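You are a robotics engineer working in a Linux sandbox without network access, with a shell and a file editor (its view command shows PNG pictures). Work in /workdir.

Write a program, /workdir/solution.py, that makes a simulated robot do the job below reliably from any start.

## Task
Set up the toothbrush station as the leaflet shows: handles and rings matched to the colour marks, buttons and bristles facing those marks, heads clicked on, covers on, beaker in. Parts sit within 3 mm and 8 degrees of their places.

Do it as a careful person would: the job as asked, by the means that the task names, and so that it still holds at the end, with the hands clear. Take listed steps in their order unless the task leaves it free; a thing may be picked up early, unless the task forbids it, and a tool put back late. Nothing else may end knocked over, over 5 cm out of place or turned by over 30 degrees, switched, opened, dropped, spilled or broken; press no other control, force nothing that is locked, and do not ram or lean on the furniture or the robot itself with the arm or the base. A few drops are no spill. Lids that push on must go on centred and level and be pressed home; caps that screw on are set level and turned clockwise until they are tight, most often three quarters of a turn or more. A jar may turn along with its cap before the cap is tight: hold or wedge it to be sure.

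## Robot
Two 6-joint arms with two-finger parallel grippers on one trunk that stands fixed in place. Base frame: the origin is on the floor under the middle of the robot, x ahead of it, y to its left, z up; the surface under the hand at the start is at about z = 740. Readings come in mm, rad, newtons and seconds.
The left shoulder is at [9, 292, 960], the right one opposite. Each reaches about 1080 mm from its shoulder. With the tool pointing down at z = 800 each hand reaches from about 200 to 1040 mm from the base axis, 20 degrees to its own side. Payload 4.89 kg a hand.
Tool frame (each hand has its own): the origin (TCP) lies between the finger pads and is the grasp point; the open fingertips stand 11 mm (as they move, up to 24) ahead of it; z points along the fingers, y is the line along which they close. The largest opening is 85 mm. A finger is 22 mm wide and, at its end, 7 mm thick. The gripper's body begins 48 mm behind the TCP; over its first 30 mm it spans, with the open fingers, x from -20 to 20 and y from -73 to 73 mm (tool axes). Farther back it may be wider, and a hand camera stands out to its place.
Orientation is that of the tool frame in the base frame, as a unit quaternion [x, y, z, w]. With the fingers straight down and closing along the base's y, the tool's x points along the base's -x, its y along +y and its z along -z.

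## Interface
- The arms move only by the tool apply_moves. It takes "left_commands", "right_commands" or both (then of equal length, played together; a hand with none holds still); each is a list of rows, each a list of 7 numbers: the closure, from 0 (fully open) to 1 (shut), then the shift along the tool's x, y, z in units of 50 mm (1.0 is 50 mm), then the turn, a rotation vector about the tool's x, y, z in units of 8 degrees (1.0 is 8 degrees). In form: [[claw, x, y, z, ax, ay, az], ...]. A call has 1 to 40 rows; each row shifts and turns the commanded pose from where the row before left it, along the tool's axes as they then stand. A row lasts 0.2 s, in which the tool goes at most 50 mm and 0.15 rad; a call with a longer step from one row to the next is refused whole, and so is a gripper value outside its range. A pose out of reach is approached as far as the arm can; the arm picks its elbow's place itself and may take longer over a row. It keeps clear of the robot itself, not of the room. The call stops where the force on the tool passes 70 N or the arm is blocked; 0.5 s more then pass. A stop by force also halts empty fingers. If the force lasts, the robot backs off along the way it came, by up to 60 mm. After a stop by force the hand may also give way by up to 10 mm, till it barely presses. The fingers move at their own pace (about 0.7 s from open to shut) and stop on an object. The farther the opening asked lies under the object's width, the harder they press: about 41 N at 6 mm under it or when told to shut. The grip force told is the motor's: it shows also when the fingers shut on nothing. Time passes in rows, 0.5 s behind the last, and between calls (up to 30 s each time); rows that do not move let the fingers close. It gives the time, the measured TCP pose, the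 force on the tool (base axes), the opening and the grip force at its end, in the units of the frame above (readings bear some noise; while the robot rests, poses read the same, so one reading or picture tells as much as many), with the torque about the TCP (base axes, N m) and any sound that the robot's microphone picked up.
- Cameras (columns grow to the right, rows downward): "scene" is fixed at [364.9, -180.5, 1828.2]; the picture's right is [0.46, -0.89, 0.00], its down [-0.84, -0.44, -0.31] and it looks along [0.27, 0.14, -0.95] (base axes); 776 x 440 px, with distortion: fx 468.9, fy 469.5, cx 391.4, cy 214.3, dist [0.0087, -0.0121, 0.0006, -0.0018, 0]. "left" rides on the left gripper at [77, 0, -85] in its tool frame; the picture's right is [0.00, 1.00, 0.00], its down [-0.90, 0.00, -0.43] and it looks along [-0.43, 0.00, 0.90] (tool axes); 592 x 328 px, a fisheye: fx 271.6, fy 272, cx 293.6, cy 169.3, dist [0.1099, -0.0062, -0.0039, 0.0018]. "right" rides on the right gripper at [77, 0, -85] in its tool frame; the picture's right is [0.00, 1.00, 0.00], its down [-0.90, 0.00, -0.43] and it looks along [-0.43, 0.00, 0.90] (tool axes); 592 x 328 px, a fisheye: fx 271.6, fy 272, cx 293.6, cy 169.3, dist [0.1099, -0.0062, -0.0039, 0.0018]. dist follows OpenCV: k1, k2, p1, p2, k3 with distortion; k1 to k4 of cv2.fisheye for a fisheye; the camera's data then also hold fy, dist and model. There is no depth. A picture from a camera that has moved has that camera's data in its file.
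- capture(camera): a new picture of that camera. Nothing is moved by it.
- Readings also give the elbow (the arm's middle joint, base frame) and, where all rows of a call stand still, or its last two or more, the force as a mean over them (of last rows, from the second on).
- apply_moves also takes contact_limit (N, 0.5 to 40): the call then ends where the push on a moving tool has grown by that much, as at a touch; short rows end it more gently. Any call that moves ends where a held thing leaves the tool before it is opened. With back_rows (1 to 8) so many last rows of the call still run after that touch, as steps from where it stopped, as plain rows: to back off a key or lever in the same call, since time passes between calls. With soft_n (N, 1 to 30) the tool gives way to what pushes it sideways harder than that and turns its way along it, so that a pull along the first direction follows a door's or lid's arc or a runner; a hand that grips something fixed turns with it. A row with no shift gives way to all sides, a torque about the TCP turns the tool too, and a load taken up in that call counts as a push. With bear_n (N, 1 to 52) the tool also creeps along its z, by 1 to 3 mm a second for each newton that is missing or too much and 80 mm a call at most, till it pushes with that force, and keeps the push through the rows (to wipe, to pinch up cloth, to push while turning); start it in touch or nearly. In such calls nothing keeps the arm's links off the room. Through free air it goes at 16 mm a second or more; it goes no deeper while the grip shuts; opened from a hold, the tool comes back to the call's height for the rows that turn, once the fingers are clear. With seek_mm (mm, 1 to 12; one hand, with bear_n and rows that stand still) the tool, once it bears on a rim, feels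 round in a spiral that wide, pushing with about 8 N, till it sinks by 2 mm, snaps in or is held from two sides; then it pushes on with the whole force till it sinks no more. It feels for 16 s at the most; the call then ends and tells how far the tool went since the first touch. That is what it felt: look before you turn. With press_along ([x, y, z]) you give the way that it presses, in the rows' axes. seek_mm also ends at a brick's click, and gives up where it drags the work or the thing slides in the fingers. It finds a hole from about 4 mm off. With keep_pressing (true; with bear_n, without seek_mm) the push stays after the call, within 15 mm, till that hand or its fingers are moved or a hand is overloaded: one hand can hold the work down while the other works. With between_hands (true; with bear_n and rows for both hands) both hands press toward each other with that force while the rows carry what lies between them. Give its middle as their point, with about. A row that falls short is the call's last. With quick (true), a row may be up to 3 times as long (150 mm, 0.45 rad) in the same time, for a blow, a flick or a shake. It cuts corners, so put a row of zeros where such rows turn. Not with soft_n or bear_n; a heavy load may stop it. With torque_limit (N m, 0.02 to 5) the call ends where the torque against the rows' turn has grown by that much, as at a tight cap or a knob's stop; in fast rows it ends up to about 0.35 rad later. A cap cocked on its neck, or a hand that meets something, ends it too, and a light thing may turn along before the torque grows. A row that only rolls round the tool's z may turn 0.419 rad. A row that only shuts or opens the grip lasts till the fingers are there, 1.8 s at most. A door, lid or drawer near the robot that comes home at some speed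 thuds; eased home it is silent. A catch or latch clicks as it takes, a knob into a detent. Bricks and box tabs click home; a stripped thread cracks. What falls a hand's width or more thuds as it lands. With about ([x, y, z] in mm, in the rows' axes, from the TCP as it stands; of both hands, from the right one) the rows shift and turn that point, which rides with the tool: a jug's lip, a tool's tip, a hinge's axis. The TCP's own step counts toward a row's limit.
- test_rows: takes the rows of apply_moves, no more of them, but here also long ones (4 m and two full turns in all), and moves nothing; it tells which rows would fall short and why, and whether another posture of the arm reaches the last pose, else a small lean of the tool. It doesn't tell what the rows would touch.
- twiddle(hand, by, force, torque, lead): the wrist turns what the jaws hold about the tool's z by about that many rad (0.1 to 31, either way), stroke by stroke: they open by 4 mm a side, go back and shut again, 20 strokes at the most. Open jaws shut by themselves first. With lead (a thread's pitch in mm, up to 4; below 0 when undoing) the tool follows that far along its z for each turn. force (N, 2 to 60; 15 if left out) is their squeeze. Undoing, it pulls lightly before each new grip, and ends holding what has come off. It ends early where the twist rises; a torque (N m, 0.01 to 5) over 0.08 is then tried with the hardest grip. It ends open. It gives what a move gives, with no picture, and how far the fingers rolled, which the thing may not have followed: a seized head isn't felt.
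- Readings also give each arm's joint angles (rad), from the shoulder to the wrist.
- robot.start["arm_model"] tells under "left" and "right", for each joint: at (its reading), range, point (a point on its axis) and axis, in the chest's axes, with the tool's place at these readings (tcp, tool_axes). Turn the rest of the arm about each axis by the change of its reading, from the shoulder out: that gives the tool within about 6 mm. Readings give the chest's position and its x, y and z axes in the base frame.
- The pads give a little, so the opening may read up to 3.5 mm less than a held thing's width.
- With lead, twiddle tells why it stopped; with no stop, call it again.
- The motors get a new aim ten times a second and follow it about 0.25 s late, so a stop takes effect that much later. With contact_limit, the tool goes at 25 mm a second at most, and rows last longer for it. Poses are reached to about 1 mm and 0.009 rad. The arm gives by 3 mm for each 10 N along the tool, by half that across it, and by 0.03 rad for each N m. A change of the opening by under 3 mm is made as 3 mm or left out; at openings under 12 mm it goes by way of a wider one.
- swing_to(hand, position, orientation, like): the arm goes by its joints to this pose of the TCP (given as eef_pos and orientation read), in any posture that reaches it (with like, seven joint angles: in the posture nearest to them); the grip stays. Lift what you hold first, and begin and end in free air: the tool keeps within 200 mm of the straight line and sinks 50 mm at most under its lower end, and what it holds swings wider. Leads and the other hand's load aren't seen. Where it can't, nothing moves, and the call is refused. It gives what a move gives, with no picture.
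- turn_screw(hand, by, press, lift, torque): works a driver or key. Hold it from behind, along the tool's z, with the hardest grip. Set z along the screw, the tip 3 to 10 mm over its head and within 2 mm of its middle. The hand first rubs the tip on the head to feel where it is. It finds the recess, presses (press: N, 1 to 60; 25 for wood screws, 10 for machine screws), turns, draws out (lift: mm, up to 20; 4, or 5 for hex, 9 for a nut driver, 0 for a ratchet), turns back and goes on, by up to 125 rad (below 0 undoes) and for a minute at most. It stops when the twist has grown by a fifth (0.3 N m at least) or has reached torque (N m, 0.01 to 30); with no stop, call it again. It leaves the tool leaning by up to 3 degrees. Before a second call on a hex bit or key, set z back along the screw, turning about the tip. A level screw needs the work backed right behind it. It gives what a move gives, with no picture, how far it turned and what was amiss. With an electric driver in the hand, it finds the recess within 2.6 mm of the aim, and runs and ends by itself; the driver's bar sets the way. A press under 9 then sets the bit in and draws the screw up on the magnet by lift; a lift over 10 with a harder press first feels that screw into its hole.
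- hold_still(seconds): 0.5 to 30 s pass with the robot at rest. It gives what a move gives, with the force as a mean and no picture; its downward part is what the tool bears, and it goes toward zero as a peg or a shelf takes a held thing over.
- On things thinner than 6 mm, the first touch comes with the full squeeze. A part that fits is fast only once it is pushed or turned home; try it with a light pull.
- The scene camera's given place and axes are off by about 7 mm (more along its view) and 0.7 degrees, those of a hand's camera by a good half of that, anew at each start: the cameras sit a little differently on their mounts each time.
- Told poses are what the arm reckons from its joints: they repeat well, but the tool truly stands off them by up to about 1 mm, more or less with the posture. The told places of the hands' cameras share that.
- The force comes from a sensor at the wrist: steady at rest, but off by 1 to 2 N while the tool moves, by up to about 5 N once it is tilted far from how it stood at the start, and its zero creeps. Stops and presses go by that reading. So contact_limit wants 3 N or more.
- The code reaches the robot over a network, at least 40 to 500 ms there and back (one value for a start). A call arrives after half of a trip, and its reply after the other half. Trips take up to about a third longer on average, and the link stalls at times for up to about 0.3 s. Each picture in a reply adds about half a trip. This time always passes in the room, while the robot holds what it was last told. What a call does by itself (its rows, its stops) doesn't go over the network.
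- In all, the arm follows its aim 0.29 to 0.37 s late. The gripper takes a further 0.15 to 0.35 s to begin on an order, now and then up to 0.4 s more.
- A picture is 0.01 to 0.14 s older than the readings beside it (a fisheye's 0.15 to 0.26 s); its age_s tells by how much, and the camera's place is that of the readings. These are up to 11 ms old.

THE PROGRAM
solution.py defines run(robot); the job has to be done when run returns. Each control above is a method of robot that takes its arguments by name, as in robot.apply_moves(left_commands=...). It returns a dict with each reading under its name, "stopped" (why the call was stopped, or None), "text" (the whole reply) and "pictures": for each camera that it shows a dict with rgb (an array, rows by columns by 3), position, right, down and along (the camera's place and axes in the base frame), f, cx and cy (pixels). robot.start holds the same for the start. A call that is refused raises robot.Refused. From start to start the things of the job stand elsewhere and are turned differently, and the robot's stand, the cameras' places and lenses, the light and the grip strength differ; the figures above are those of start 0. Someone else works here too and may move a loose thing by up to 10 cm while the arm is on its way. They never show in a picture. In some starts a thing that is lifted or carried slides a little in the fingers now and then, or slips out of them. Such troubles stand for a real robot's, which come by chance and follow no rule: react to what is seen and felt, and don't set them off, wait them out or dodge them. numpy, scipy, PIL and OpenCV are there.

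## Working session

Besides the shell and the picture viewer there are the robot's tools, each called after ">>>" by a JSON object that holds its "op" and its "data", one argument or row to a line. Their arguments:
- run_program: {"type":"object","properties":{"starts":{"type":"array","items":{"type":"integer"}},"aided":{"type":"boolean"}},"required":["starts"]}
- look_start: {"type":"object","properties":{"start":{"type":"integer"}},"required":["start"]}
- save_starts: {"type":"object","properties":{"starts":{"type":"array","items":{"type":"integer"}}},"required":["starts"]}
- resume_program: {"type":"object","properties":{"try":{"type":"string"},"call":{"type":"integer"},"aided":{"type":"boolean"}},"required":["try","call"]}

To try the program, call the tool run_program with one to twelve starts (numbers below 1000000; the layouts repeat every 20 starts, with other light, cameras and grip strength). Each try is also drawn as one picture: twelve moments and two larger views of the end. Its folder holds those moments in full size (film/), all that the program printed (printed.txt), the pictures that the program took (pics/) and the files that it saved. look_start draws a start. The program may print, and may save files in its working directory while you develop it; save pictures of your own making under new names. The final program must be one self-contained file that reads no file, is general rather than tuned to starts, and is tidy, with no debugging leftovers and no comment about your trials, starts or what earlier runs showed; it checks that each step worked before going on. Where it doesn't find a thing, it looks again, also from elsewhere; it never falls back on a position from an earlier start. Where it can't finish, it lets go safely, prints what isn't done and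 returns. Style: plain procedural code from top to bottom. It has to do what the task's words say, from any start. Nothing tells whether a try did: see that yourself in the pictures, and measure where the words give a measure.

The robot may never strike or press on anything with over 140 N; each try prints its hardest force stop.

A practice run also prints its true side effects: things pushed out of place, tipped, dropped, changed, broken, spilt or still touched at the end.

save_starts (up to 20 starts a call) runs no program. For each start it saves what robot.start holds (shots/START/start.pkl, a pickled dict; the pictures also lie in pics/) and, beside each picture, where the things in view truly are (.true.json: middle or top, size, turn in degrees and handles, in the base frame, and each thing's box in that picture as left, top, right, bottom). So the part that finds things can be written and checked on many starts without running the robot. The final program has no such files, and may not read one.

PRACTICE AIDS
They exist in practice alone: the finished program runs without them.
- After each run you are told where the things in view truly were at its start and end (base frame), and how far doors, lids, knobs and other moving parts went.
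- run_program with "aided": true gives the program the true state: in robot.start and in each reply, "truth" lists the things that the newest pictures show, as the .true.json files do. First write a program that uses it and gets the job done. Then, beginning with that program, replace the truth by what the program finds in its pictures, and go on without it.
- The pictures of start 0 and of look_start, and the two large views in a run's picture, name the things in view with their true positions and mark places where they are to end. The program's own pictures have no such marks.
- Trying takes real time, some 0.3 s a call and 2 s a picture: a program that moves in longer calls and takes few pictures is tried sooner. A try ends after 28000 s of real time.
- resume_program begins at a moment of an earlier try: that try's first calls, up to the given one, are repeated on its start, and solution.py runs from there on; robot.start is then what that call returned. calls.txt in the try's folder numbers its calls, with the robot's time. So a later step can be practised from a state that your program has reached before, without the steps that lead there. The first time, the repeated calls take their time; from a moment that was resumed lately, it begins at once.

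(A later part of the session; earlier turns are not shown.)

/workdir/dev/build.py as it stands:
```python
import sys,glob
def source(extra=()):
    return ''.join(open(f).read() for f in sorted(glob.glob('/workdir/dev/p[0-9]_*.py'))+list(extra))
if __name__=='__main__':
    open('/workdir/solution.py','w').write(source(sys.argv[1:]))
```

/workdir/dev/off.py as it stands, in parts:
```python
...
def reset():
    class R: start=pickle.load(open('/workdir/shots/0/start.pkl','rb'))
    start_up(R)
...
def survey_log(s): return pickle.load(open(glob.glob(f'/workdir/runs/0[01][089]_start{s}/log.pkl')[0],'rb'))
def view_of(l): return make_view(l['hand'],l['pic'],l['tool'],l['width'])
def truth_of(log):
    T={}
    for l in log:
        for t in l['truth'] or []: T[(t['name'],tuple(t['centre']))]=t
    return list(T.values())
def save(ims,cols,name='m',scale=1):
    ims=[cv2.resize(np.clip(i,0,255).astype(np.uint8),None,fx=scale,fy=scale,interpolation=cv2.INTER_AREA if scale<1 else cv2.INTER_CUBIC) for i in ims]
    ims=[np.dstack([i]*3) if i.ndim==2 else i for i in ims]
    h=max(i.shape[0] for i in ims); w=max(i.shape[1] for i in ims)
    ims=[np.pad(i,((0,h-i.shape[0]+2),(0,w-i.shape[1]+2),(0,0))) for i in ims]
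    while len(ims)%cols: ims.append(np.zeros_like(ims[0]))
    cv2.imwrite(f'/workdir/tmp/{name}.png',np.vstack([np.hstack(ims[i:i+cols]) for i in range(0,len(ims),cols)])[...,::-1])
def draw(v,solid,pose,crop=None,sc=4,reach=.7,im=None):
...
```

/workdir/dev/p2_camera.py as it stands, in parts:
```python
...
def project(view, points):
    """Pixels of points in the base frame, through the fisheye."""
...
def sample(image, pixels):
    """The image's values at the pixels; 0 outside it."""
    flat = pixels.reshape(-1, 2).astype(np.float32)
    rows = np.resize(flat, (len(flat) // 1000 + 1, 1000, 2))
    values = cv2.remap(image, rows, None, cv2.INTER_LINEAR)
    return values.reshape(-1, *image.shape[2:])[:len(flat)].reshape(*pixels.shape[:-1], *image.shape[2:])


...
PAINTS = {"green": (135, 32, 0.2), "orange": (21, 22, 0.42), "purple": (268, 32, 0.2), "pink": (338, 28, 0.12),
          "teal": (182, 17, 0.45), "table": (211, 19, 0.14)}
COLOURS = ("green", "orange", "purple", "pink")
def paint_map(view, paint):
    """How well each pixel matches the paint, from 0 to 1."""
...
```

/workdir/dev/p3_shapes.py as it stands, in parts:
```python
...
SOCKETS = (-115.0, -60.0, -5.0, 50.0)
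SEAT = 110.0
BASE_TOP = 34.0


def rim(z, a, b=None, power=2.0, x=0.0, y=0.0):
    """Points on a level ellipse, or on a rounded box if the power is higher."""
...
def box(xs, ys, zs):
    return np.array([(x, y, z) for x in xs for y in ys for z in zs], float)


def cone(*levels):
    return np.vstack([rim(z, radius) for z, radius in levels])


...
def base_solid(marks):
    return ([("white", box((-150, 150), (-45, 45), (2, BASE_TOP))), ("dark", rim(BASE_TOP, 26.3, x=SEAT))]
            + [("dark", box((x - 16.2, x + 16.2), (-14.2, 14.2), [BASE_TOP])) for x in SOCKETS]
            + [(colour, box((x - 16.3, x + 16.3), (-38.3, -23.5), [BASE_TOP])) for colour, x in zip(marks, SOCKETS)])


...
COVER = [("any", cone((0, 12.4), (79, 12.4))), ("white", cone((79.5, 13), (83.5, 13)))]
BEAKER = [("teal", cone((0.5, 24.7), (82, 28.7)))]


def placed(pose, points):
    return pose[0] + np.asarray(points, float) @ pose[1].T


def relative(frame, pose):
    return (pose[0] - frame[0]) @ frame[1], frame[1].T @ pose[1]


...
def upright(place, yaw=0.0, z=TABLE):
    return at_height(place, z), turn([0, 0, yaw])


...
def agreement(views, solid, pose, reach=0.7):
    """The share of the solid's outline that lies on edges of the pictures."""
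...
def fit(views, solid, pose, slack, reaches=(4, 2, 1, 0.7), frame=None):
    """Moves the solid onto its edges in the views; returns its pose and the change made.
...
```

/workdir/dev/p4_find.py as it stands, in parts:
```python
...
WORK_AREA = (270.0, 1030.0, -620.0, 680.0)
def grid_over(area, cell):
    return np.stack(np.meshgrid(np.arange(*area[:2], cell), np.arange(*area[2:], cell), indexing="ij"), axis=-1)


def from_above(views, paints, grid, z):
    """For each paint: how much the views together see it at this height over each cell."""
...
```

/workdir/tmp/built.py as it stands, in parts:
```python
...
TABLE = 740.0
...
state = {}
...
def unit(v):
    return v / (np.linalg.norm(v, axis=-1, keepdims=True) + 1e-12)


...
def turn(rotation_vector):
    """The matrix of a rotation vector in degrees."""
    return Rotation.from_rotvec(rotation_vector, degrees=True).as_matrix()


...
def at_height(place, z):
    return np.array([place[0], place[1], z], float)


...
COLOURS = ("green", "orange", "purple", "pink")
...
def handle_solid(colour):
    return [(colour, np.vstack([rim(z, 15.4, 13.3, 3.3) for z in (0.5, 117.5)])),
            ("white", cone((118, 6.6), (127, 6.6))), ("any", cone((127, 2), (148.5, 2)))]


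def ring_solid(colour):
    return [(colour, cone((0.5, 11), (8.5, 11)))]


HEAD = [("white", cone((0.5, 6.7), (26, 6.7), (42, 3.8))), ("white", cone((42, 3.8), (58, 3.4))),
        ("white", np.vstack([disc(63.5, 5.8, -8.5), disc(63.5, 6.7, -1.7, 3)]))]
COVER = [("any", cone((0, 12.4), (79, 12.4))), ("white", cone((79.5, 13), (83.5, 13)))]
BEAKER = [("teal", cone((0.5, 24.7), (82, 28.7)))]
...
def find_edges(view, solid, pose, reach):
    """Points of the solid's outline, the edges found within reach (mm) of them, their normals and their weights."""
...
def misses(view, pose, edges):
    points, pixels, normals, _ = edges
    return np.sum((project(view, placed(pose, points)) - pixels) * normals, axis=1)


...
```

```bash
cd /workdir && cat >> dev/p4_find.py <<'E'


def solid_of(kind, colour):
    return {"handle": handle_solid(colour), "ring": ring_solid(colour), "head": HEAD, "cover": COVER, "beaker": BEAKER}[kind]


# For each kind: the heights at which it is looked for, the radii (from, to) that show its paint there,
# the radii that do not, and the least contrast between them.
SIGNS = {"handle": ((20, 60, 100), (0, 12), (22, 28), 0.3), "ring": ((6,), (7, 11), (15, 20), 0.25),
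         "head": ((25, 40, 55, 72), (0, 3.5), (9, 13), 0.05), "cover": ((83,), (0, 11), (16, 20), 0.15),
         "beaker": ((20, 50, 78), (0, 25), (40, 46), 0.25)}


def candidates(views, kind, colour, area, most):
    """The places where the views together suggest a standing part of this kind, the likeliest first."""
    heights, inner, outer, least = SIGNS[kind]
    cell = 2.0 if kind in ("ring", "head") else 3.0
    grid = grid_over(area, cell)
    radii = np.linalg.norm(grid_over(np.array([-1, 1.01, -1, 1.01]) * cell * (outer[1] // cell), cell), axis=-1)
    inside, outside = (((low <= radii) & (radii <= high)).astype(np.float32) for low, high in (inner, outer))
    scores = []
    for z in heights:
        (seen,), cover = from_above(views, [solid_of(kind, colour)[-1 if kind == "cover" else 0][0]], grid, TABLE + z)
        scores.append(cv2.filter2D(seen, -1, inside / inside.sum() - outside / outside.sum()) * (cover > 0.5))
    score = (np.mean(scores, axis=0) + np.min(scores, axis=0)) / 2
    peaks = (score == ndimage.maximum_filter(score, int(24 / cell) + 1)) & (score > least * 0.3)
    order = np.argsort(-score[peaks])[:most]
    return grid[peaks][order], score[peaks][order]
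E
cat >> dev/off.py <<'E'
def cal_views(s):
    reset(); state['mount']=dict(pickle.load(open('/workdir/dev/cal20.pkl','rb'))[s]); log=survey_log(s)
    return [view_of(l) for l in log],truth_of(log)
def kind_of(t):
    n=t['name']
    for k in ('handle','ring','head','cover','beaker'):
        if ' '+k in n: return k,(n.split()[0] if k in('handle','ring') else None)
    return 'base',None
E
cat > tmp/a.py <<'E'
exec(open('/workdir/dev/off.py').read())
for s in range(20):
    V,T=cal_views(s); V=V[:8]; out=f'{s:2d}'; t0=time.time()
    for kind,cols,n in (('handle',COLOURS,1),('ring',COLOURS,1),('beaker',[None],1),('cover',[None],4),('head',[None],4)):
        lo,hi,er=9,0,0
        for c in cols:
            pl,sc=candidates(V,kind,c,WORK_AREA,12)
            tt=np.array([t['centre'][:2] for t in T if kind_of(t)==(kind,c)])
            d=np.linalg.norm(pl[:,None]-tt[None],axis=2)
            for k in range(len(tt)):
                j=d[:,k].argmin(); lo=min(lo,sc[j] if d[j,k]<8 else 0); er=max(er,d[j,k])
            false=d.min(1)>8
            if kind=='head':
                u=unit(tt[1]-tt[0]); q=pl-tt[0]; false=~((abs(q@[u[1],-u[0]])<8)&(q@u>-5)&(q@u<170)); out+=f' n{(~false).sum()} {sc[~false][:4].min():.2f}'
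            if false.any(): hi=max(hi,sc[false].max())
        out+=f' | {kind} {lo:.2f}/{hi:.2f} e{er:.0f}'
    print(out,f'{time.time()-t0:.0f}s')
E
python3 tmp/a.py
```

```text
 0 | handle 0.59/0.31 e5 | ring 0.76/0.58 e2 | beaker 0.44/0.00 e4 | cover 0.57/0.24 e2 n1 0.17 | head 0.00/0.20 e108 2s
 1 | handle 0.00/0.49 e8 | ring 0.82/0.54 e2 | beaker 0.00/0.33 e12 | cover 0.48/0.33 e4 n4 0.21 | head 0.21/0.26 e6 2s
 2 | handle 0.60/0.28 e7 | ring 0.80/0.59 e2 | beaker 0.57/0.00 e4 | cover 0.52/0.25 e2 n2 0.13 | head 0.00/0.18 e55 3s
 3 | handle 0.55/0.32 e4 | ring 0.73/0.58 e1 | beaker 0.46/0.00 e5 | cover 0.58/0.33 e1 n3 0.17 | head 0.17/0.24 e3 3s
 4 | handle 0.00/0.68 e12 | ring 0.81/0.59 e3 | beaker 0.38/0.19 e4 | cover 0.50/0.26 e3 n1 0.17 | head 0.00/0.31 e50 3sTraceback (most recent call last):
  File "/workdir/tmp/a.py", line 14, in <module>
    u=unit(tt[1]-tt[0]); q=pl-tt[0]; false=~((abs(q@[u[1],-u[0]])<8)&(q@u>-5)&(q@u<170)); out+=f' n{(~false).sum()} {sc[~false][:4].min():.2f}'
                                                                                                                     ~~~~~~~~~~~~~~~~~~^^
    return umr_minimum(a, axis, None, out, keepdims, initial, where)
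ValueError: zero-size array to reduction operation minimum which has no identity
```

```bash
cd /workdir && python3 - <<'E'
s=open('dev/p4_find.py').read()
a=s.index('# For each kind')
s=s[:a]+'''# For each kind: the heights at which it is looked for, the radii (from, to) that show its paint there,
# a width that this paint does not have, and its least contrast.
SIGNS = {"handle": ((10, 40, 70, 105), (0, 13), 60, 0.7), "ring": ((6,), (7, 11), 15, 0.6),
         "head": ((22, 34, 46, 58, 72), (0, 3), 20, 0.13), "cover": ((83,), (0, 12), 38, 0.2),
         "beaker": ((10, 45, 78), (0, 26), 100, 0.7)}


def candidates(views, kind, colour, area, most):
    """The places where the views together suggest a standing part of this kind, the likeliest first."""
    heights, (low, high), too_wide, contrast = SIGNS[kind]
    paint = solid_of(kind, colour)[-1 if kind == "cover" else 0][0]
    cell = 2.0 if kind in ("ring", "head") else 3.0
    grid = grid_over(area, cell)
    radii = np.linalg.norm(grid_over(np.array([-1, 1.01, -1, 1.01]) * cell * (high // cell), cell), axis=-1)
    inside = ((low <= radii) & (radii <= high)).astype(np.float32)
    brush = cv2.getStructuringElement(cv2.MORPH_ELLIPSE, (int(too_wide / cell) | 1,) * 2)
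    total, votes = 0.6, 0.6 * np.log(0.4)
    for view in views:
        match, weight = 0.0, 1.0
        for z in heights:
            (seen,), near = from_above([view], [paint], grid, TABLE + z)
            seen = np.clip(cv2.morphologyEx(seen, cv2.MORPH_TOPHAT, brush) / contrast, 0, 1)
            match = match + cv2.filter2D(seen, -1, inside / inside.sum()) / len(heights)
            weight = np.minimum(weight, cv2.erode(near, np.uint8(radii <= high)))
        total, votes = total + weight, votes + weight * np.log(0.15 + 0.85 * match.clip(0, 1))
    score = np.exp(votes / total) * (total > 0.9)
    peaks = (score == ndimage.maximum_filter(score, int(24 / cell) + 1)) & (score > 0.35)
    order = np.argsort(-score[peaks])[:most]
    return grid[peaks][order], score[peaks][order]
'''
open('dev/p4_find.py','w').write(s)
s=open('tmp/a.py').read()
s=s.replace("{sc[~false][:4].min():.2f}","{np.r_[sc[~false][:4],1].min():.2f}").replace("            tt=","            if not len(pl): lo=0; continue\n            tt=")
open('tmp/a.py','w').write(s)
E
python3 tmp/a.py
```

```text
 0 | handle 0.71/0.54 e5 | ring 0.42/0.38 e1 | beaker 0.62/0.00 e3 | cover 0.76/0.81 e1 n4 0.69 | head 0.69/0.72 e6 4s
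 1 | handle 0.00/0.56 e9 | ring 0.40/0.42 e3 | beaker 0.54/0.00 e4 | cover 0.76/0.79 e2 n4 0.68 | head 0.68/0.74 e6 5s
 2 | handle 0.71/0.44 e5 | ring 0.44/0.00 e2 | beaker 0.68/0.00 e3 | cover 0.78/0.82 e2 n3 0.72 | head 0.00/0.73 e55 5s
 3 | handle 0.69/0.45 e4 | ring 0.40/0.37 e1 | beaker 0.63/0.00 e5 | cover 0.78/0.81 e2 n3 0.69 | head 0.69/0.72 e4 5s
 4 | handle 0.66/0.55 e8 | ring 0.36/0.35 e5 | beaker 0.58/0.00 e3 | cover 0.00/0.82 e371 n0 1.00 | head 0.00/0.77 e282 5s
 5 | handle 0.67/0.53 e4 | ring 0.47/0.00 e1 | beaker 0.65/0.00 e1 | cover 0.00/0.81 e206 n3 0.69 | head 0.00/0.73 e53 5s
 6 | handle 0.69/0.48 e5 | ring 0.35/0.35 e3 | beaker 0.63/0.51 e2 | cover 0.69/0.82 e5 n3 0.67 | head 0.00/0.77 e56 4s
 7 | handle 0.00/0.67 e15 | ring 0.00/0.40 e127 | beaker 0.00/0.56 e15 | cover 0.71/0.80 e5 n4 0.65 | head 0.67/0.75 e5 4s
 8 | handle 0.63/0.53 e6 | ring 0.49/0.35 e1 | beaker 0.61/0.00 e2 | cover 0.74/0.81 e3 n3 0.68 | head 0.70/0.70 e5 4s
 9 | handle 0.75/0.44 e6 | ring 0.42/0.37 e4 | beaker 0.00/0.56 e12 | cover 0.00/0.81 e93 n3 0.69 | head 0.75/0.76 e5 5s
10 | handle 0.69/0.51 e6 | ring 0.39/0.35 e3 | beaker 0.74/0.00 e5 | cover 0.80/0.81 e3 n4 0.70 | head 0.70/0.70 e5 5s
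11 | handle 0.66/0.43 e5 | ring 0.00/0.38 e272 | beaker 0.72/0.00 e2 | cover 0.77/0.81 e1 n3 0.68 | head 0.68/0.77 e4 5s
12 | handle 0.61/0.49 e5 | ring 0.38/0.00 e3 | beaker 0.60/0.00 e3 | cover 0.77/0.84 e3 n1 0.68 | head 0.00/0.76 e163 5s
13 | handle 0.64/0.52 e4 | ring 0.00/0.38 e209 | beaker 0.00/0.62 e16 | cover 0.74/0.80 e5 n3 0.71 | head 0.71/0.77 e5 5s
14 | handle 0.58/0.50 e6 | ring 0.46/0.46 e2 | beaker 0.61/0.00 e7 | cover 0.77/0.81 e3 n3 0.68 | head 0.68/0.76 e5 5s
15 | handle 0.68/0.43 e5 | ring 0.44/0.36 e3 | beaker 0.67/0.00 e3 | cover 0.77/0.81 e2 n4 0.71 | head 0.72/0.72 e1 5s
16 | handle 0.70/0.45 e7 | ring 0.47/0.39 e2 | beaker 0.64/0.00 e5 | cover 0.00/0.80 e209 n4 0.71 | head 0.71/0.75 e4 5s
17 | handle 0.72/0.47 e6 | ring 0.40/0.43 e3 | beaker 0.69/0.00 e2 | cover 0.81/0.80 e4 n3 0.69 | head 0.00/0.74 e53 5s
18 | handle 0.66/0.49 e4 | ring 0.42/0.39 e2 | beaker 0.67/0.00 e3 | cover 0.77/0.81 e2 n4 0.67 | head 0.68/0.69 e5 5s
19 | handle 0.67/0.50 e6 | ring 0.37/0.36 e2 | beaker 0.70/0.00 e0 | cover 0.78/0.80 e1 n3 0.70 | head 0.00/0.75 e54 5s
```

```bash
cd /workdir && cat > tmp/a.py <<'E'
exec(open('/workdir/dev/off.py').read())
ims=[]
for s in (0,4,12,19):
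    V,T=cal_views(s); V=V[:8]; g=grid_over((450,900,-560,0),2.0)
    for z in (8,72):
        (w,),_=from_above(V,['white'],g,740+z); ims.append(w*255)
    br=cv2.getStructuringElement(cv2.MORPH_ELLIPSE,(11,11)); L=[]
    for z in (22,34,46,58,72):
        n=d=1e-6
        for v in V:
            (w,),near=from_above([v],['white'],g,740+z); t=np.clip(cv2.morphologyEx(w,cv2.MORPH_TOPHAT,br)/.3,0,1); n=n+t*near; d=d+near
        L.append(n/d)
    ims.append(np.mean(L,0)*255)
    L=[]
    for z in (22,34,46,58,72):
        (w,),_=from_above(V,['white'],g,740+z); L.append(cv2.morphologyEx(w,cv2.MORPH_TOPHAT,br))
    ims.append(np.mean(L,0)*1000)
save(ims,4,scale=1.4)
E
python3 tmp/a.py
```

```text
(no output)
```

View /workdir/tmp/m.png

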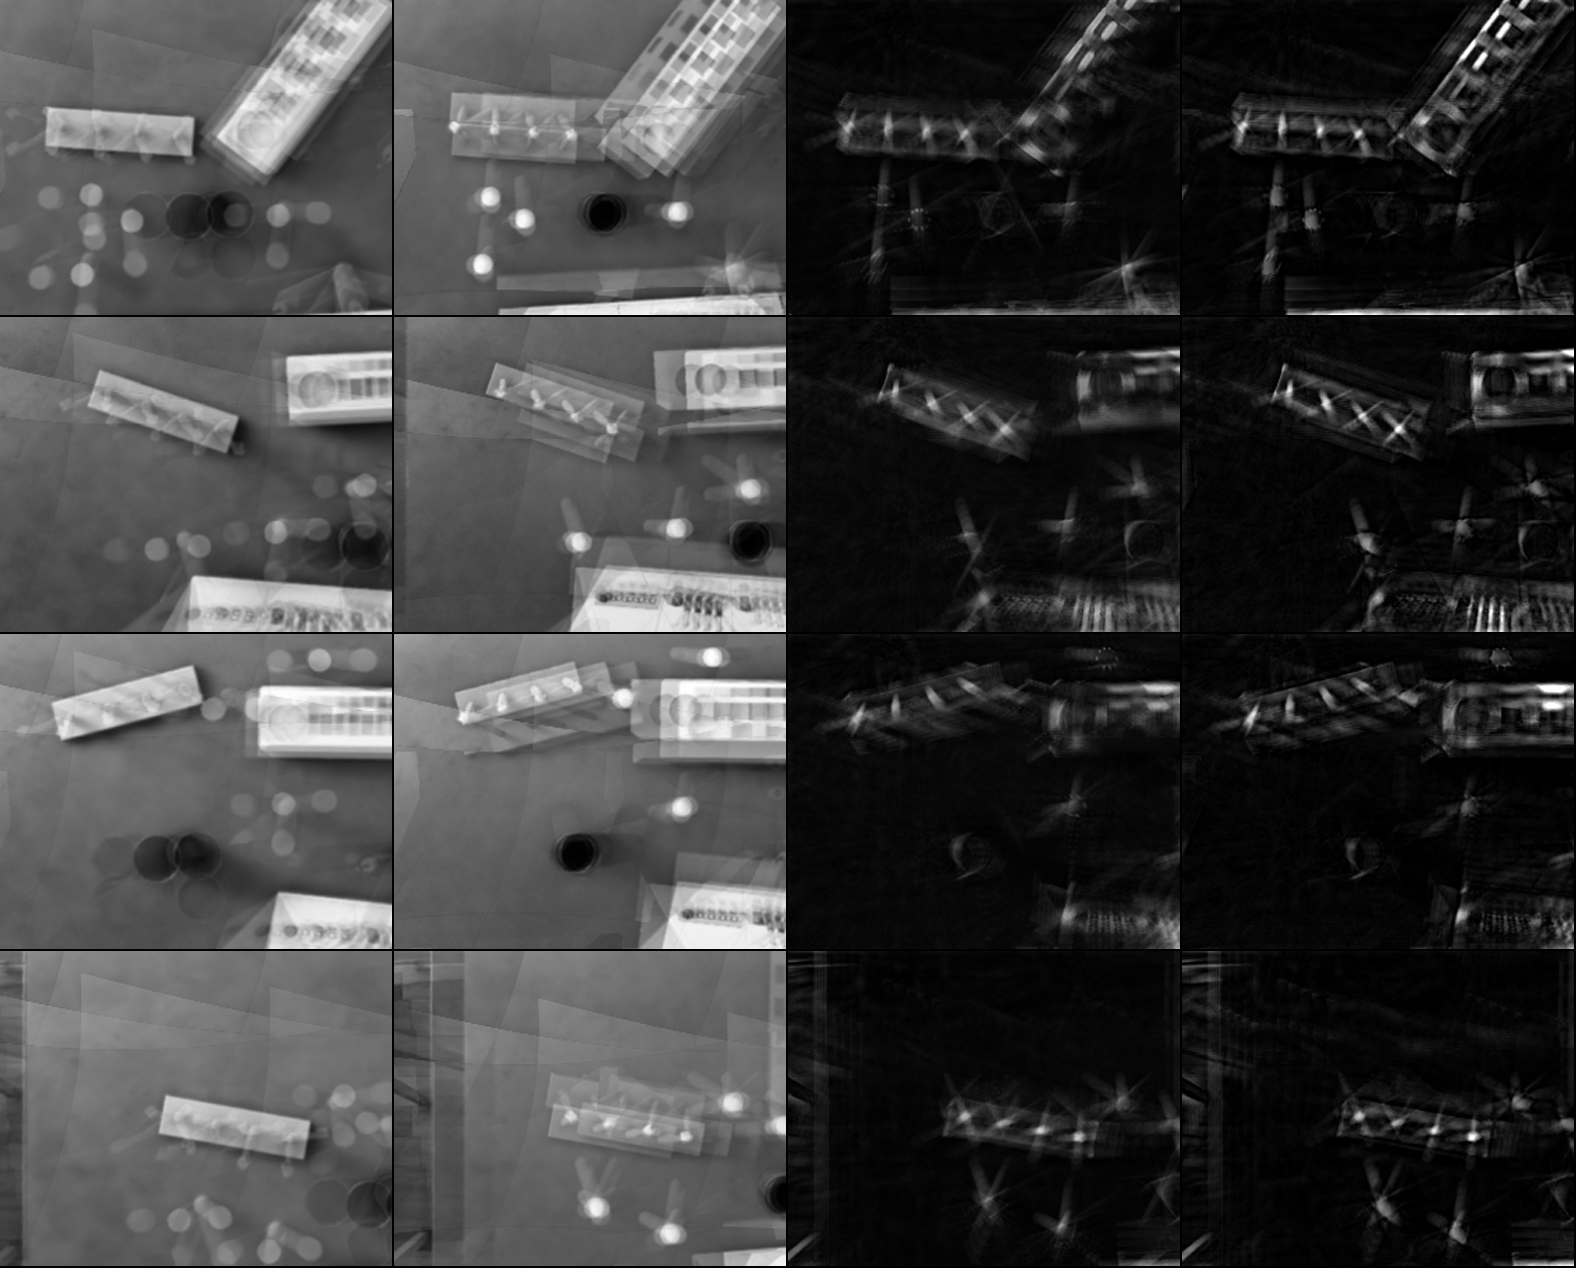

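```bash
cd /workdir && python3 - <<'E'
s=open('dev/p3_shapes.py').read()
s=s.replace('''BEAKER = [("teal", cone((0.5, 24.7), (82, 28.7)))]
''','''BEAKER = [("teal", cone((0.5, 24.7), (82, 28.7)))]
RACK = [("white", box((-107.5, 107.5), (-25, 25), (2, RACK_TOP)))]


def solid_of(kind, colour):
    return {"handle": handle_solid(colour), "ring": ring_solid(colour), "head": HEAD, "cover": COVER, "beaker": BEAKER}[kind]
''').replace("BASE_TOP = 34.0\n","BASE_TOP = 34.0\nPEGS = (-81.0, -27.0, 27.0, 81.0)\nRACK_TOP = 8.0\n")
open('dev/p3_shapes.py','w').write(s)
s=open('dev/p2_camera.py').read()
s=s.replace('"table": (211, 19, 0.14)}','"table": (211, 19, 0.14), "wood": (33, 20, 0.2)}')
open('dev/p2_camera.py','w').write(s)
E
cat > dev/p4_find.py <<'E'


# ---------------------------------------------------------------- finding things

WORK_AREA = (270.0, 1030.0, -620.0, 680.0)


def area_around(place, radius):
    return place[0] - radius, place[0] + radius + 0.1, place[1] - radius, place[1] + radius + 0.1


def grid_over(area, cell):
    return np.stack(np.meshgrid(np.arange(*area[:2], cell), np.arange(*area[2:], cell), indexing="ij"), axis=-1)


def from_above(views, paint, grid, height):
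    """How much the views together see the paint at this height over each cell."""
    points = np.dstack([grid, np.full(grid.shape[:2], TABLE + height)])
    seen, total = 0.0, 1e-6
    for view in views:
        pixels = project(view, points)
        weight = sample(view["free"], pixels) * (300 / np.linalg.norm(points - view["place"], axis=-1)) ** 2
        seen, total = seen + weight * sample(paint_map(view, paint), pixels), total + weight
    return np.float32(seen / total)


def contrast(image, inside, outside):
    return cv2.filter2D(image, -1, inside / inside.sum() - outside / outside.sum(), borderType=cv2.BORDER_REPLICATE)


def best_placing(grid, cell, radius, yaws, score_of):
    """The best score and pose of a pattern. score_of gets the x and y of a patch of cells in the pattern's frame."""
    patch = grid_over(area_around((0, 0), radius // cell * cell), cell)
    best = (-np.inf,)
    for yaw in yaws:
        score = score_of(*np.moveaxis(patch @ turn([0, 0, yaw])[:2, :2], -1, 0))
        best = max(best, (score.max(), yaw, score.argmax()))
    return best[0], upright(grid.reshape(-1, 2)[best[2]], best[1])


def slab(x, y, length, width):
    """The cells on a slab, and those around it."""
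    gap = np.maximum(abs(x) - length / 2, abs(y) - width / 2)
    return gap < -2, (gap > 3) & (gap < 12)


def find_base(views, area=WORK_AREA):
    """The base's pose and the colours of its marks, in the order of the sockets; None if it is not seen."""
    grid = grid_over(area, 4.0)
    white, coloured = (from_above(views, paint, grid, BASE_TOP) for paint in ("white", "coloured"))

    def score_of(x, y):
        top, around = slab(x, y, 300, 90)
        off_socket = np.min([abs(x - socket) for socket in SOCKETS], axis=0)
        top &= (off_socket > 20) | (y > 18)
        return contrast(coloured, (off_socket < 15) & (abs(y + 31) < 7), top) + contrast(white, top, around)

    score, pose = best_placing(grid, 4.0, 172, range(0, 360, 3), score_of)
    if score < 0.45:
        return None
    spots = placed(pose, [[(x + dx, -31, 0) for dx in range(-12, 13, 3)] for x in SOCKETS])[..., :2]
    shares = np.array([from_above(views, colour, spots, BASE_TOP).mean(axis=1) for colour in COLOURS])
    marks = [COLOURS[k] for k in linear_sum_assignment(-shares.T)[1]]
    return fit(views, base_solid(marks), pose, (5, 5, 0, 0, 0, 3), (8, 5, 3))[0], marks


def find_rack(views, area=WORK_AREA):
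    """The pose of the grey plate that holds the heads; None if it is not seen."""
    grid = grid_over(area, 3.0)
    white, wood, table = (from_above(views, paint, grid, RACK_TOP) for paint in ("white", "wood", "table"))
    grey = np.minimum(white, 0.75) - 0.4 * wood - 0.2 * table

    def score_of(x, y):
        top, around = slab(x, y, 215, 50)
        sides = [around & (y > 25), around & (y < -25), around & (abs(x) > 107)]
        return np.min([contrast(grey, top, side) for side in sides], axis=0)

    score, pose = best_placing(grid, 3.0, 126, range(0, 180, 3), score_of)
    pose = fit(views, RACK, pose, (5, 5, 0, 0, 0, 3), (6, 3, 1.5))[0]
    return (pose, score, agreement(views, RACK, pose))


# For each kind: the heights at which it is looked for, the radii (from, to) that show its paint there,
# and the radii that do not.
SIGNS = {"handle": ((10, 60, 110), (0, 12), (22, 28)), "ring": ((6,), (7, 11), (15, 20)),
         "head": ((25, 40, 55, 66), (0, 3.5), (9, 13)), "cover": ((83,), (0, 11), (16, 20)),
         "beaker": ((10, 45, 78), (0, 25), (40, 46))}


def likely_places(views, kind, colour, area, most):
    """The places where the views together suggest a standing part of this kind, the likeliest first."""
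    heights, inner, outer = SIGNS[kind]
    paint = solid_of(kind, colour)[-1 if kind == "cover" else 0][0]
    grid = grid_over(area, 2.0)
    radii = np.linalg.norm(grid_over(area_around((0, 0), outer[1] // 2 * 2), 2.0), axis=-1)
    inside, outside = ((low <= radii) & (radii <= high) for low, high in (inner, outer))
    score = np.mean([contrast(from_above(views, paint, grid, height), inside, outside) for height in heights], axis=0)
    peaks = (score == ndimage.maximum_filter(score, 11)) & (score > max(0.04, 0.3 * score.max()))
    return grid[peaks][np.argsort(-score[peaks])[:most]]


def nearest_views(views, place, most=5):
    """The nearest of the views that show the place."""
    showing = [view for view in views if sample(view["free"], project(view, place[None]))[0] > 0.5]
    return sorted(showing, key=lambda view: np.linalg.norm(view["place"] - place))[:most]


def find_standing(views, kind, colour, area):
    """The standing parts of this kind in the area, as (agreement, pose), the surest first."""
    solid, found = solid_of(kind, colour), []
    for place in likely_places(views, kind, colour, area, 5 if colour else 12):
        near = nearest_views(views, at_height(place, TABLE + solid[-1][1][:, 2].max() / 2))
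        if near:
            pose = fit(near, solid, upright(place), (8, 8, 0, 0, 0, 0), (8, 4, 2, 1))[0]
            found.append((agreement(near, solid, pose, 1.2), pose))
    found.sort(key=lambda entry: -entry[0])
    return [entry for k, entry in enumerate(found)
            if all(np.linalg.norm(entry[1][0] - other[1][0]) > 18 for other in found[:k])]
E
cat > tmp/a.py <<'E'
exec(open('/workdir/dev/off.py').read())
for s in range(int(sys.argv[1]),20,2):
    V,T=cal_views(s); V=V[:8]; out=f'{s:2d}'; t0=time.time()
    for kind,cols,n in (('handle',COLOURS,1),('ring',COLOURS,1),('beaker',[None],1),('cover',[None],4)):
        lo,hi,er=9,0,0
        for c in cols:
            F=find_standing(V,kind,c,WORK_AREA); pl=np.array([f[1][0][:2] for f in F]); sc=np.array([f[0] for f in F])
            tt=np.array([t['centre'][:2] for t in T if kind_of(t)==(kind,c)])
            d=np.linalg.norm(pl[:,None]-tt[None],axis=2)
            for k in range(len(tt)):
                j=d[:,k].argmin(); lo=min(lo,sc[j] if d[j,k]<8 else 0); er=max(er,d[j,k])
            false=d.min(1)>8
            if false.any(): hi=max(hi,sc[false].max())
        out+=f' | {kind} {lo:.2f}/{hi:.2f} e{er:.0f}'
    p,sc,ag=find_rack(V); tt=np.array([relative(p,upright(np.array(t['centre'])+turn([0,0,t['yaw']])[:,1]))[0][:2] for t in T if kind_of(t)[0]=='head'])
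    print(out,f'rack {sc:.2f} {ag:.2f}',tt[:2].round(1).ravel(),f'{time.time()-t0:.0f}s')
E
export OMP_NUM_THREADS=1; (python3 tmp/a.py 0 > tmp/o0 & python3 tmp/a.py 1 > tmp/o1; wait; cat tmp/o0 tmp/o1 | sort -n)
```

```text
 0 | handle 0.43/0.13 e1 | ring 0.45/0.33 e2 | beaker 0.54/0.00 e2 | cover 0.53/0.21 e1 rack 0.45 0.44 [86.6  0.2 31.3  0.7] 7s
 1 | handle 0.47/0.18 e2 | ring 0.37/0.38 e2 | beaker 0.55/0.00 e3 | cover 0.56/0.40 e2 rack 0.40 0.37 [85.5 -2.7 30.3 -2.9] 6s
 2 | handle 0.43/0.08 e1 | ring 0.34/0.30 e1 | beaker 0.53/0.00 e1 | cover 0.52/0.28 e2 rack 0.43 0.43 [85.8  1.  31.3  1.1] 6s
 3 | handle 0.49/0.10 e1 | ring 0.41/0.34 e2 | beaker 0.55/0.00 e2 | cover 0.53/0.16 e1 rack 0.45 0.39 [84.5  0.5 29.4  0.6] 6s
 4 | handle 0.35/0.22 e3 | ring 0.40/0.38 e3 | beaker 0.53/0.00 e2 | cover 0.49/0.20 e2 rack 0.35 0.45 [87.2  1.6 31.1  2.4] 6s
 5 | handle 0.53/0.13 e1 | ring 0.46/0.26 e1 | beaker 0.57/0.00 e1 | cover 0.47/0.28 e2 rack 0.47 0.48 [87.4 -0.2 32.6  0.4] 6s
 6 | handle 0.46/0.16 e2 | ring 0.38/0.24 e2 | beaker 0.54/0.00 e3 | cover 0.51/0.21 e2 rack 0.43 0.41 [78.8  1.2 23.6  1.4] 6s
 7 | handle 0.31/0.15 e1 | ring 0.54/0.34 e1 | beaker 0.54/0.00 e2 | cover 0.56/0.47 e1 rack 0.29 0.38 [85.3 -1.9 30.  -1.8] 6s
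 8 | handle 0.50/0.11 e2 | ring 0.43/0.32 e3 | beaker 0.49/0.00 e1 | cover 0.54/0.20 e2 rack 0.39 0.51 [88.5  1.7 32.7  2. ] 6s
 9 | handle 0.42/0.10 e2 | ring 0.47/0.25 e2 | beaker 0.59/0.00 e1 | cover 0.54/0.22 e2 rack 0.39 0.44 [85.7 -0.4 29.7  0.1] 6s
10 | handle 0.44/0.14 e2 | ring 0.48/0.32 e2 | beaker 0.56/0.00 e2 | cover 0.54/0.32 e2 rack 0.47 0.43 [84.3 -1.  29.2 -1.3] 6s
11 | handle 0.44/0.10 e2 | ring 0.30/0.31 e3 | beaker 0.53/0.00 e1 | cover 0.47/0.15 e2 rack 0.44 0.40 [87.4  0.1 32.2 -0.2] 6s
12 | handle 0.45/0.12 e1 | ring 0.38/0.30 e2 | beaker 0.54/0.00 e1 | cover 0.50/0.19 e1 rack 0.43 0.36 [85.1 -4.  30.2 -3.4] 6s
13 | handle 0.46/0.17 e2 | ring 0.32/0.28 e2 | beaker 0.48/0.00 e2 | cover 0.53/0.18 e2 rack 0.43 0.37 [82.6 -1.8 27.5 -1.3] 6s
14 | handle 0.54/0.16 e2 | ring 0.45/0.39 e3 | beaker 0.62/0.00 e2 | cover 0.58/0.18 e2 rack 0.38 0.40 [82.6 -0.5 27.6 -0.5] 6s
15 | handle 0.49/0.13 e2 | ring 0.43/0.31 e2 | beaker 0.55/0.00 e2 | cover 0.49/0.23 e2 rack 0.45 0.43 [80.6  1.2 25.2  1.9] 6s
16 | handle 0.53/0.11 e2 | ring 0.45/0.30 e2 | beaker 0.54/0.00 e1 | cover 0.52/0.26 e2 rack 0.48 0.42 [83.3 -0.7 28.  -1.5] 6s
17 | handle 0.53/0.21 e1 | ring 0.46/0.33 e1 | beaker 0.64/0.00 e1 | cover 0.59/0.22 e1 rack 0.37 0.50 [86.7  0.2 31.2  0.5] 6s
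18 | handle 0.46/0.11 e2 | ring 0.42/0.27 e2 | beaker 0.58/0.00 e1 | cover 0.61/0.26 e1 rack 0.45 0.38 [85.7  0.  30.7 -0.5] 6s
19 | handle 0.48/0.13 e1 | ring 0.41/0.29 e1 | beaker 0.54/0.00 e0 | cover 0.58/0.41 e1 rack 0.44 0.46 [86.3  1.7 30.5  1.2] 6s
```

```bash
cd /workdir && cat > tmp/a.py <<'E'
exec(open('/workdir/dev/off.py').read())
state['mount']=pickle.load(open('dev/cal20.pkl','rb'))[0]
log=pickle.load(open('runs/006_start0/log.pkl','rb')); T=truth_of(log)
print([(l['hand'][0],l['tag']) for l in log if l['tag']!='base'])
ims=[]
def near(kind,V):
    tt=[t for t in T if kind_of(t)[0]==kind]
    return min(tt,key=lambda t:np.mean([np.linalg.norm(project(v,np.array(t['centre']))-v['middle']) for v in V]))
for kind,crop in (('ring',30),('head',60),('cover',60),('handle',75)):
    V=[view_of(l) for l in log if l['tag']==kind]; t=near(kind,V); S=solid_of(*kind_of(t))
    p,c=fit(V,S,upright(t['centre'],t['yaw'],t['foot_top_z'][0]),(3,3,1,0,0,10 if kind in('head','handle') else 0))
    print(t['name'],c,agreement(V,S,p))
    ims+=[draw(v,S,p,crop,180/crop,1) for v in V[:5]]; 
    while len(ims)%5: ims.append(np.zeros((9,9,3)))
save(ims,5)
E
python3 tmp/a.py
```

```text
[('l', 'handle'), ('l', 'handle'), ('l', 'handle'), ('l', 'handle'), ('l', 'handle'), ('l', 'handle'), ('l', 'handle'), ('l', 'handle'), ('l', 'ring'), ('l', 'ring'), ('l', 'ring'), ('r', 'head'), ('r', 'head'), ('r', 'head'), ('r', 'head'), ('r', 'head'), ('r', 'head'), ('r', 'cover'), ('r', 'cover'), ('r', 'cover'), ('r', 'cover')]
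orange ring [-0.2  -1.44  0.13  0.    0.    0.  ] 0.6927491028147175
brush head [-1.42  1.56  0.01  0.    0.   -1.37] 0.5882672223287045
clear brush cover [-1.06  0.53  0.52  0.    0.    0.  ] 0.5054530506300312
orange brush handle [ -2.29  -2.07   0.6    0.     0.   -26.47] 0.24272683019660804
```

View /workdir/tmp/m.png

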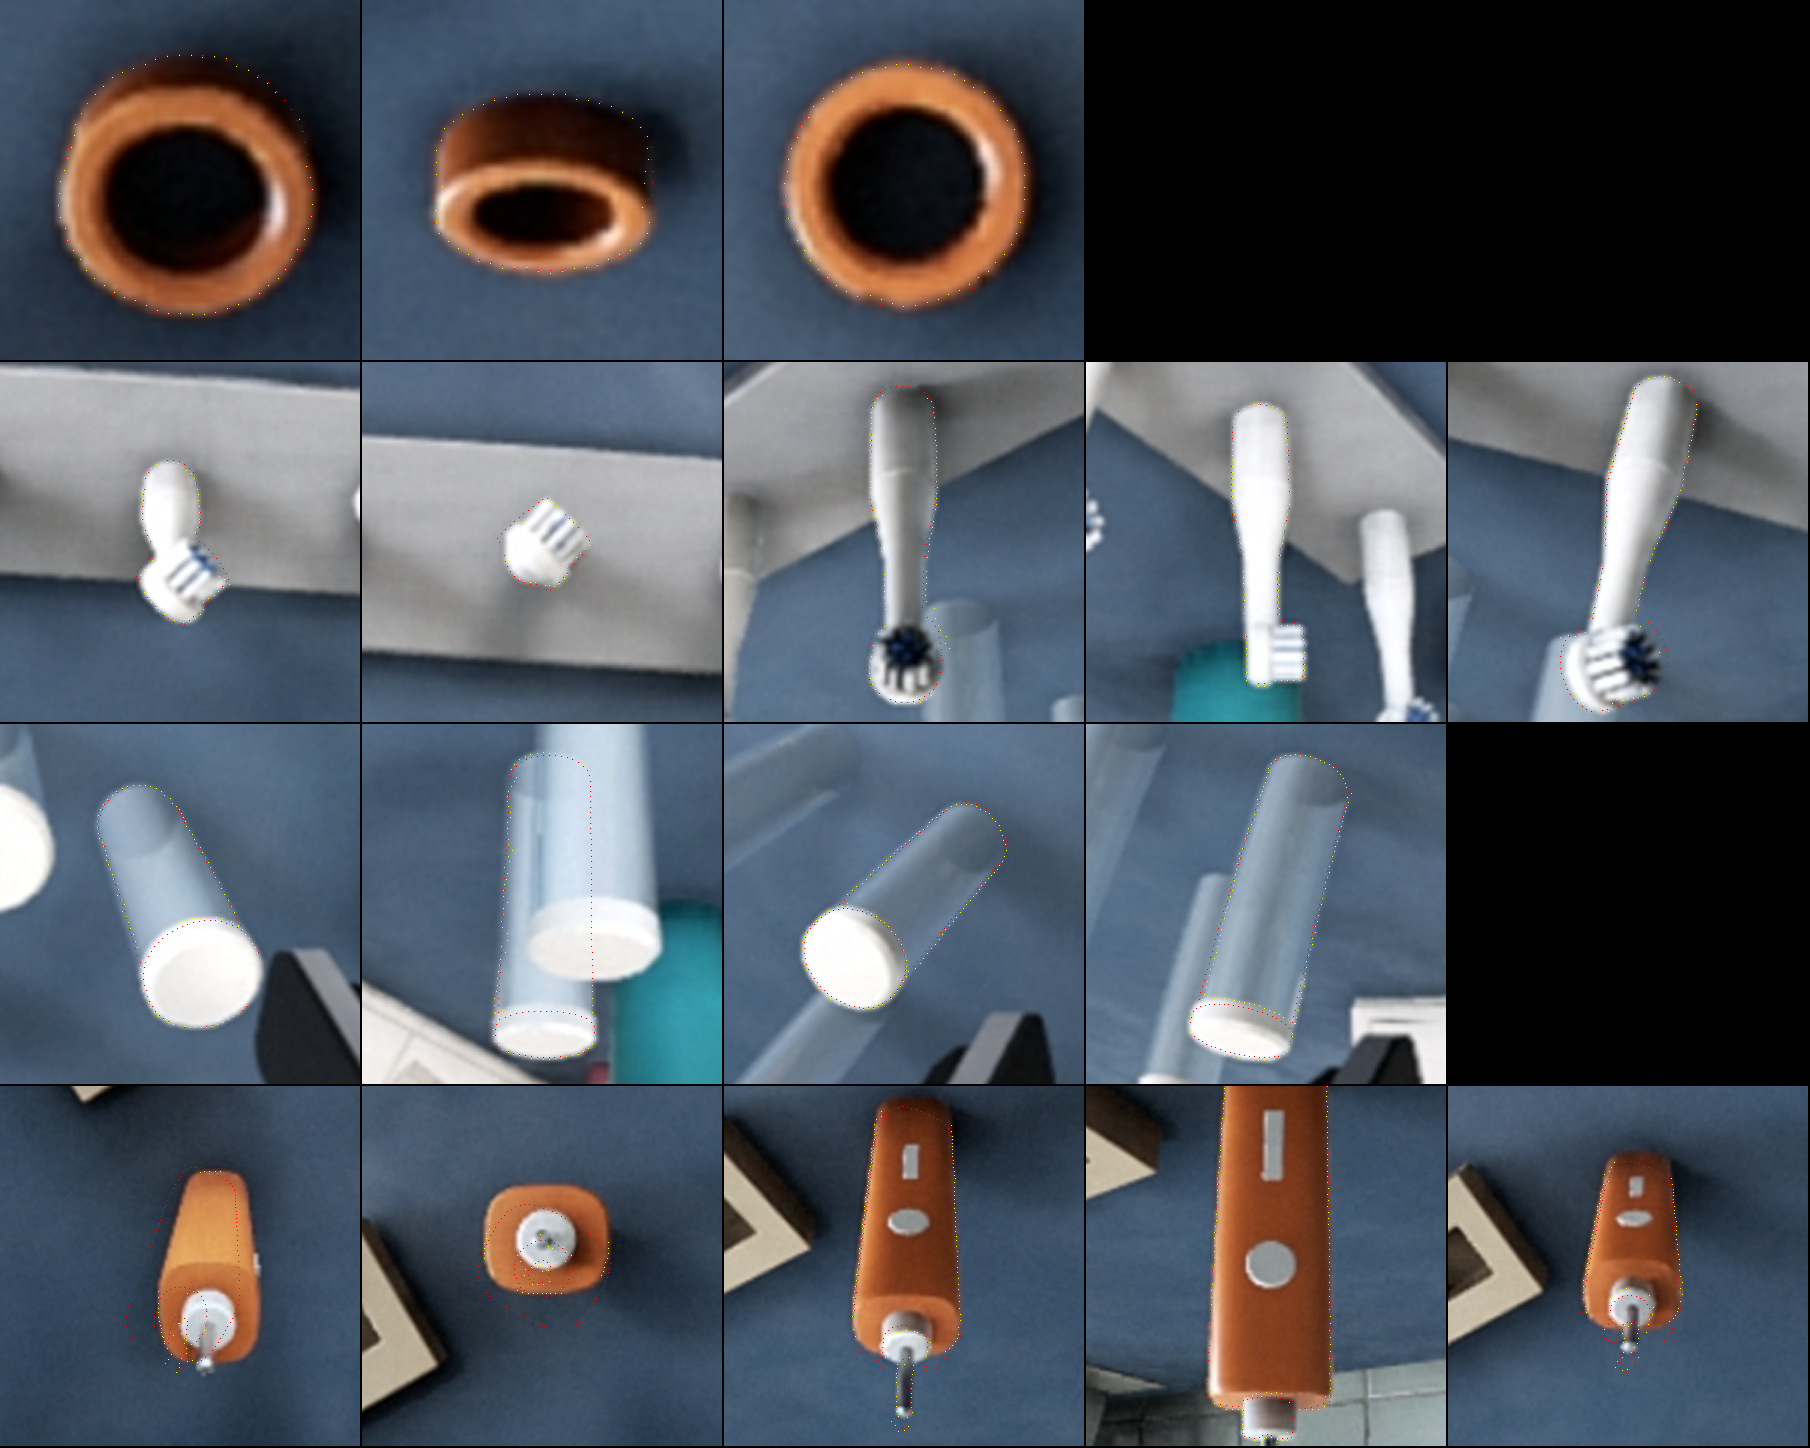

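```bash
cd /workdir && cat >> dev/off.py <<'E'
def residuals(V,S,p,R=None,reach=1.0):
    R={} if R is None else R
    for v in V:
        E=find_edges(v,S,p,reach); e=-misses(v,p,E)*np.linalg.norm(placed(p,E[0])-v['place'],axis=1)/272
        zs=np.unique(np.vstack([q for _,q in S])[:,2].round(1)); zs=zs if len(zs)<12 else zs[(zs<50)]
        for q,ee,w in zip(E[0],e,E[3]):
            k=np.argmin(abs(zs-q[2])); key=(float(zs[k]),'rim') if abs(zs[k]-q[2])<.06 else (float(q[2]//15*15+7.5),'side')
            R.setdefault(key+(int(np.hypot(*q[:2])/4),) if key[1]=='rim' and len(S)>1 and S[0][0]!='any' and abs(q[2]-8.5)<1 else key,[]).append((ee,w))
    return R
def show_res(R): print('   '+'; '.join(f'{k} n{len(a)} w{a[:,1].mean():.2f} {np.median(a[a[:,1]>.3,0]):+.2f}' for k in sorted(R) for a in [np.array(R[k])] if (a[:,1]>.3).sum()>8).replace("'",""))
E
cat > tmp/a.py <<'E'
exec(open('/workdir/dev/off.py').read())
state['mount']=pickle.load(open('dev/cal20.pkl','rb'))[0]
log=pickle.load(open('runs/006_start0/log.pkl','rb')); T=truth_of(log)
print([(t['centre'],t['yaw']) for t in T if 'orange brush' in t['name']])
ims=[]
def near(kind,V):
    tt=[t for t in T if kind_of(t)[0]==kind]
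    return min(tt,key=lambda t:np.mean([np.linalg.norm(project(v,np.array(t['centre']))-v['middle']) for v in V]))
for kind,crop in (('ring',30),('head',60),('cover',60),('handle',75)):
    V=[view_of(l) for l in log if l['tag']==kind]; t=near(kind,V); S=solid_of(*kind_of(t))
    print([[ (x['centre'],x['yaw']) for x in l['truth'] if x['name']==t['name']] for l in log if l['tag']==kind] if kind=='handle' else '')
    if kind=='handle': V=V[:4]; t=[x for x in [l for l in log if l['tag']==kind][0]['truth'] if x['name']==t['name']][0]
    p,c=fit(V,S,upright(t['centre'],t['yaw'],t['foot_top_z'][0]),(3,3,1,0,0,10 if kind in('head','handle') else 0))
    print(t['name'],c,agreement(V,S,p)); show_res(residuals(V,S,p))
ims+=[draw(v,S,p,crop,3,1) for v in V[:4]]
R={}
for s in (0,5,8,17):
    V,T=cal_views(s); p=find_rack(V[:8])[0]; W=nearest_views(V,p[0],2)
    if s<6: ims+=[draw(v,RACK,p,100,2.25,2) for v in W]
    for v in nearest_views(V,p[0],8):
        E=find_edges(v,RACK,p,4); e=-misses(v,p,E)*np.linalg.norm(placed(p,E[0])-v['place'],axis=1)/272
        for q,ee,w in zip(E[0],e,E[3]): R.setdefault(('x' if abs(q[0])>abs(RACK[0][1][0,0])-.01 else 'y',round(q[2]/8)),[]).append((ee,w))
show_res(R)
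save(ims,4)
E
python3 tmp/a.py
```

```text
[([695.0, 406.0, 814.0], -121.0), ([702.0, 399.0, 815.0], -122.0), ([695.0, 406.0, 815.0], -121.0)]

orange ring [-0.2  -1.44  0.13  0.    0.    0.  ] 0.6927491028147175
   (0.5, rim) n63 w0.65 -0.12; (7.5, side) n19 w0.75 -0.15; (8.5, rim) n105 w0.84 -0.11

brush head [-1.42  1.56  0.01  0.    0.   -1.37] 0.5882672223287045
   (0.5, rim) n68 w0.60 -0.19; (7.5, side) n63 w0.79 +0.09; (22.5, side) n69 w0.81 +0.05; (26.0, rim) n24 w0.81 -0.19; (37.5, side) n52 w0.83 -0.02; (52.5, side) n72 w0.60 -0.00; (67.5, side) n192 w0.69 -0.18

clear brush cover [-1.06  0.53  0.52  0.    0.    0.  ] 0.5054530506300312
   (0.0, rim) n77 w0.58 -0.03; (7.5, side) n54 w0.59 +0.34; (22.5, side) n54 w0.58 +0.25; (37.5, side) n52 w0.56 +0.33; (52.5, side) n58 w0.55 +0.22; (67.5, side) n50 w0.68 +0.15; (79.5, rim) n97 w0.66 +0.77; (82.5, side) n21 w0.85 +0.22; (83.5, rim) n92 w0.87 +0.37
[[([695.0, 406.0, 814.0], -121.0)], [([695.0, 406.0, 814.0], -121.0)], [([695.0, 406.0, 814.0], -121.0)], [([695.0, 406.0, 814.0], -121.0)], [([695.0, 406.0, 814.0], -121.0)], [([695.0, 406.0, 814.0], -121.0)], [([695.0, 406.0, 814.0], -121.0)], [([695.0, 406.0, 814.0], -121.0)]]
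orange brush handle [-0.47  0.47  0.59  0.    0.    0.92] 0.6732576815830723
   (0.5, rim) n56 w0.71 +0.07; (7.5, side) n31 w0.83 +0.43; (22.5, side) n31 w0.80 +0.26; (37.5, side) n29 w0.81 +0.18; (52.5, side) n34 w0.81 +0.18; (67.5, side) n30 w0.81 +0.15; (82.5, side) n32 w0.80 +0.15; (97.5, side) n32 w0.64 +0.14; (112.5, side) n33 w0.59 +0.15; (117.5, rim) n161 w0.80 -0.08; (118.0, rim) n39 w0.71 +0.14; (127.0, rim) n82 w0.83 +0.08; (127.5, side) n53 w0.72 +0.15; (142.5, side) n53 w0.77 -0.08; (148.5, rim) n22 w0.76 -0.24
   (x, 0) n317 w0.76 -1.54; (x, 1) n531 w0.58 -3.50; (y, 0) n1824 w0.85 +0.81; (y, 1) n1959 w0.72 +2.03
```

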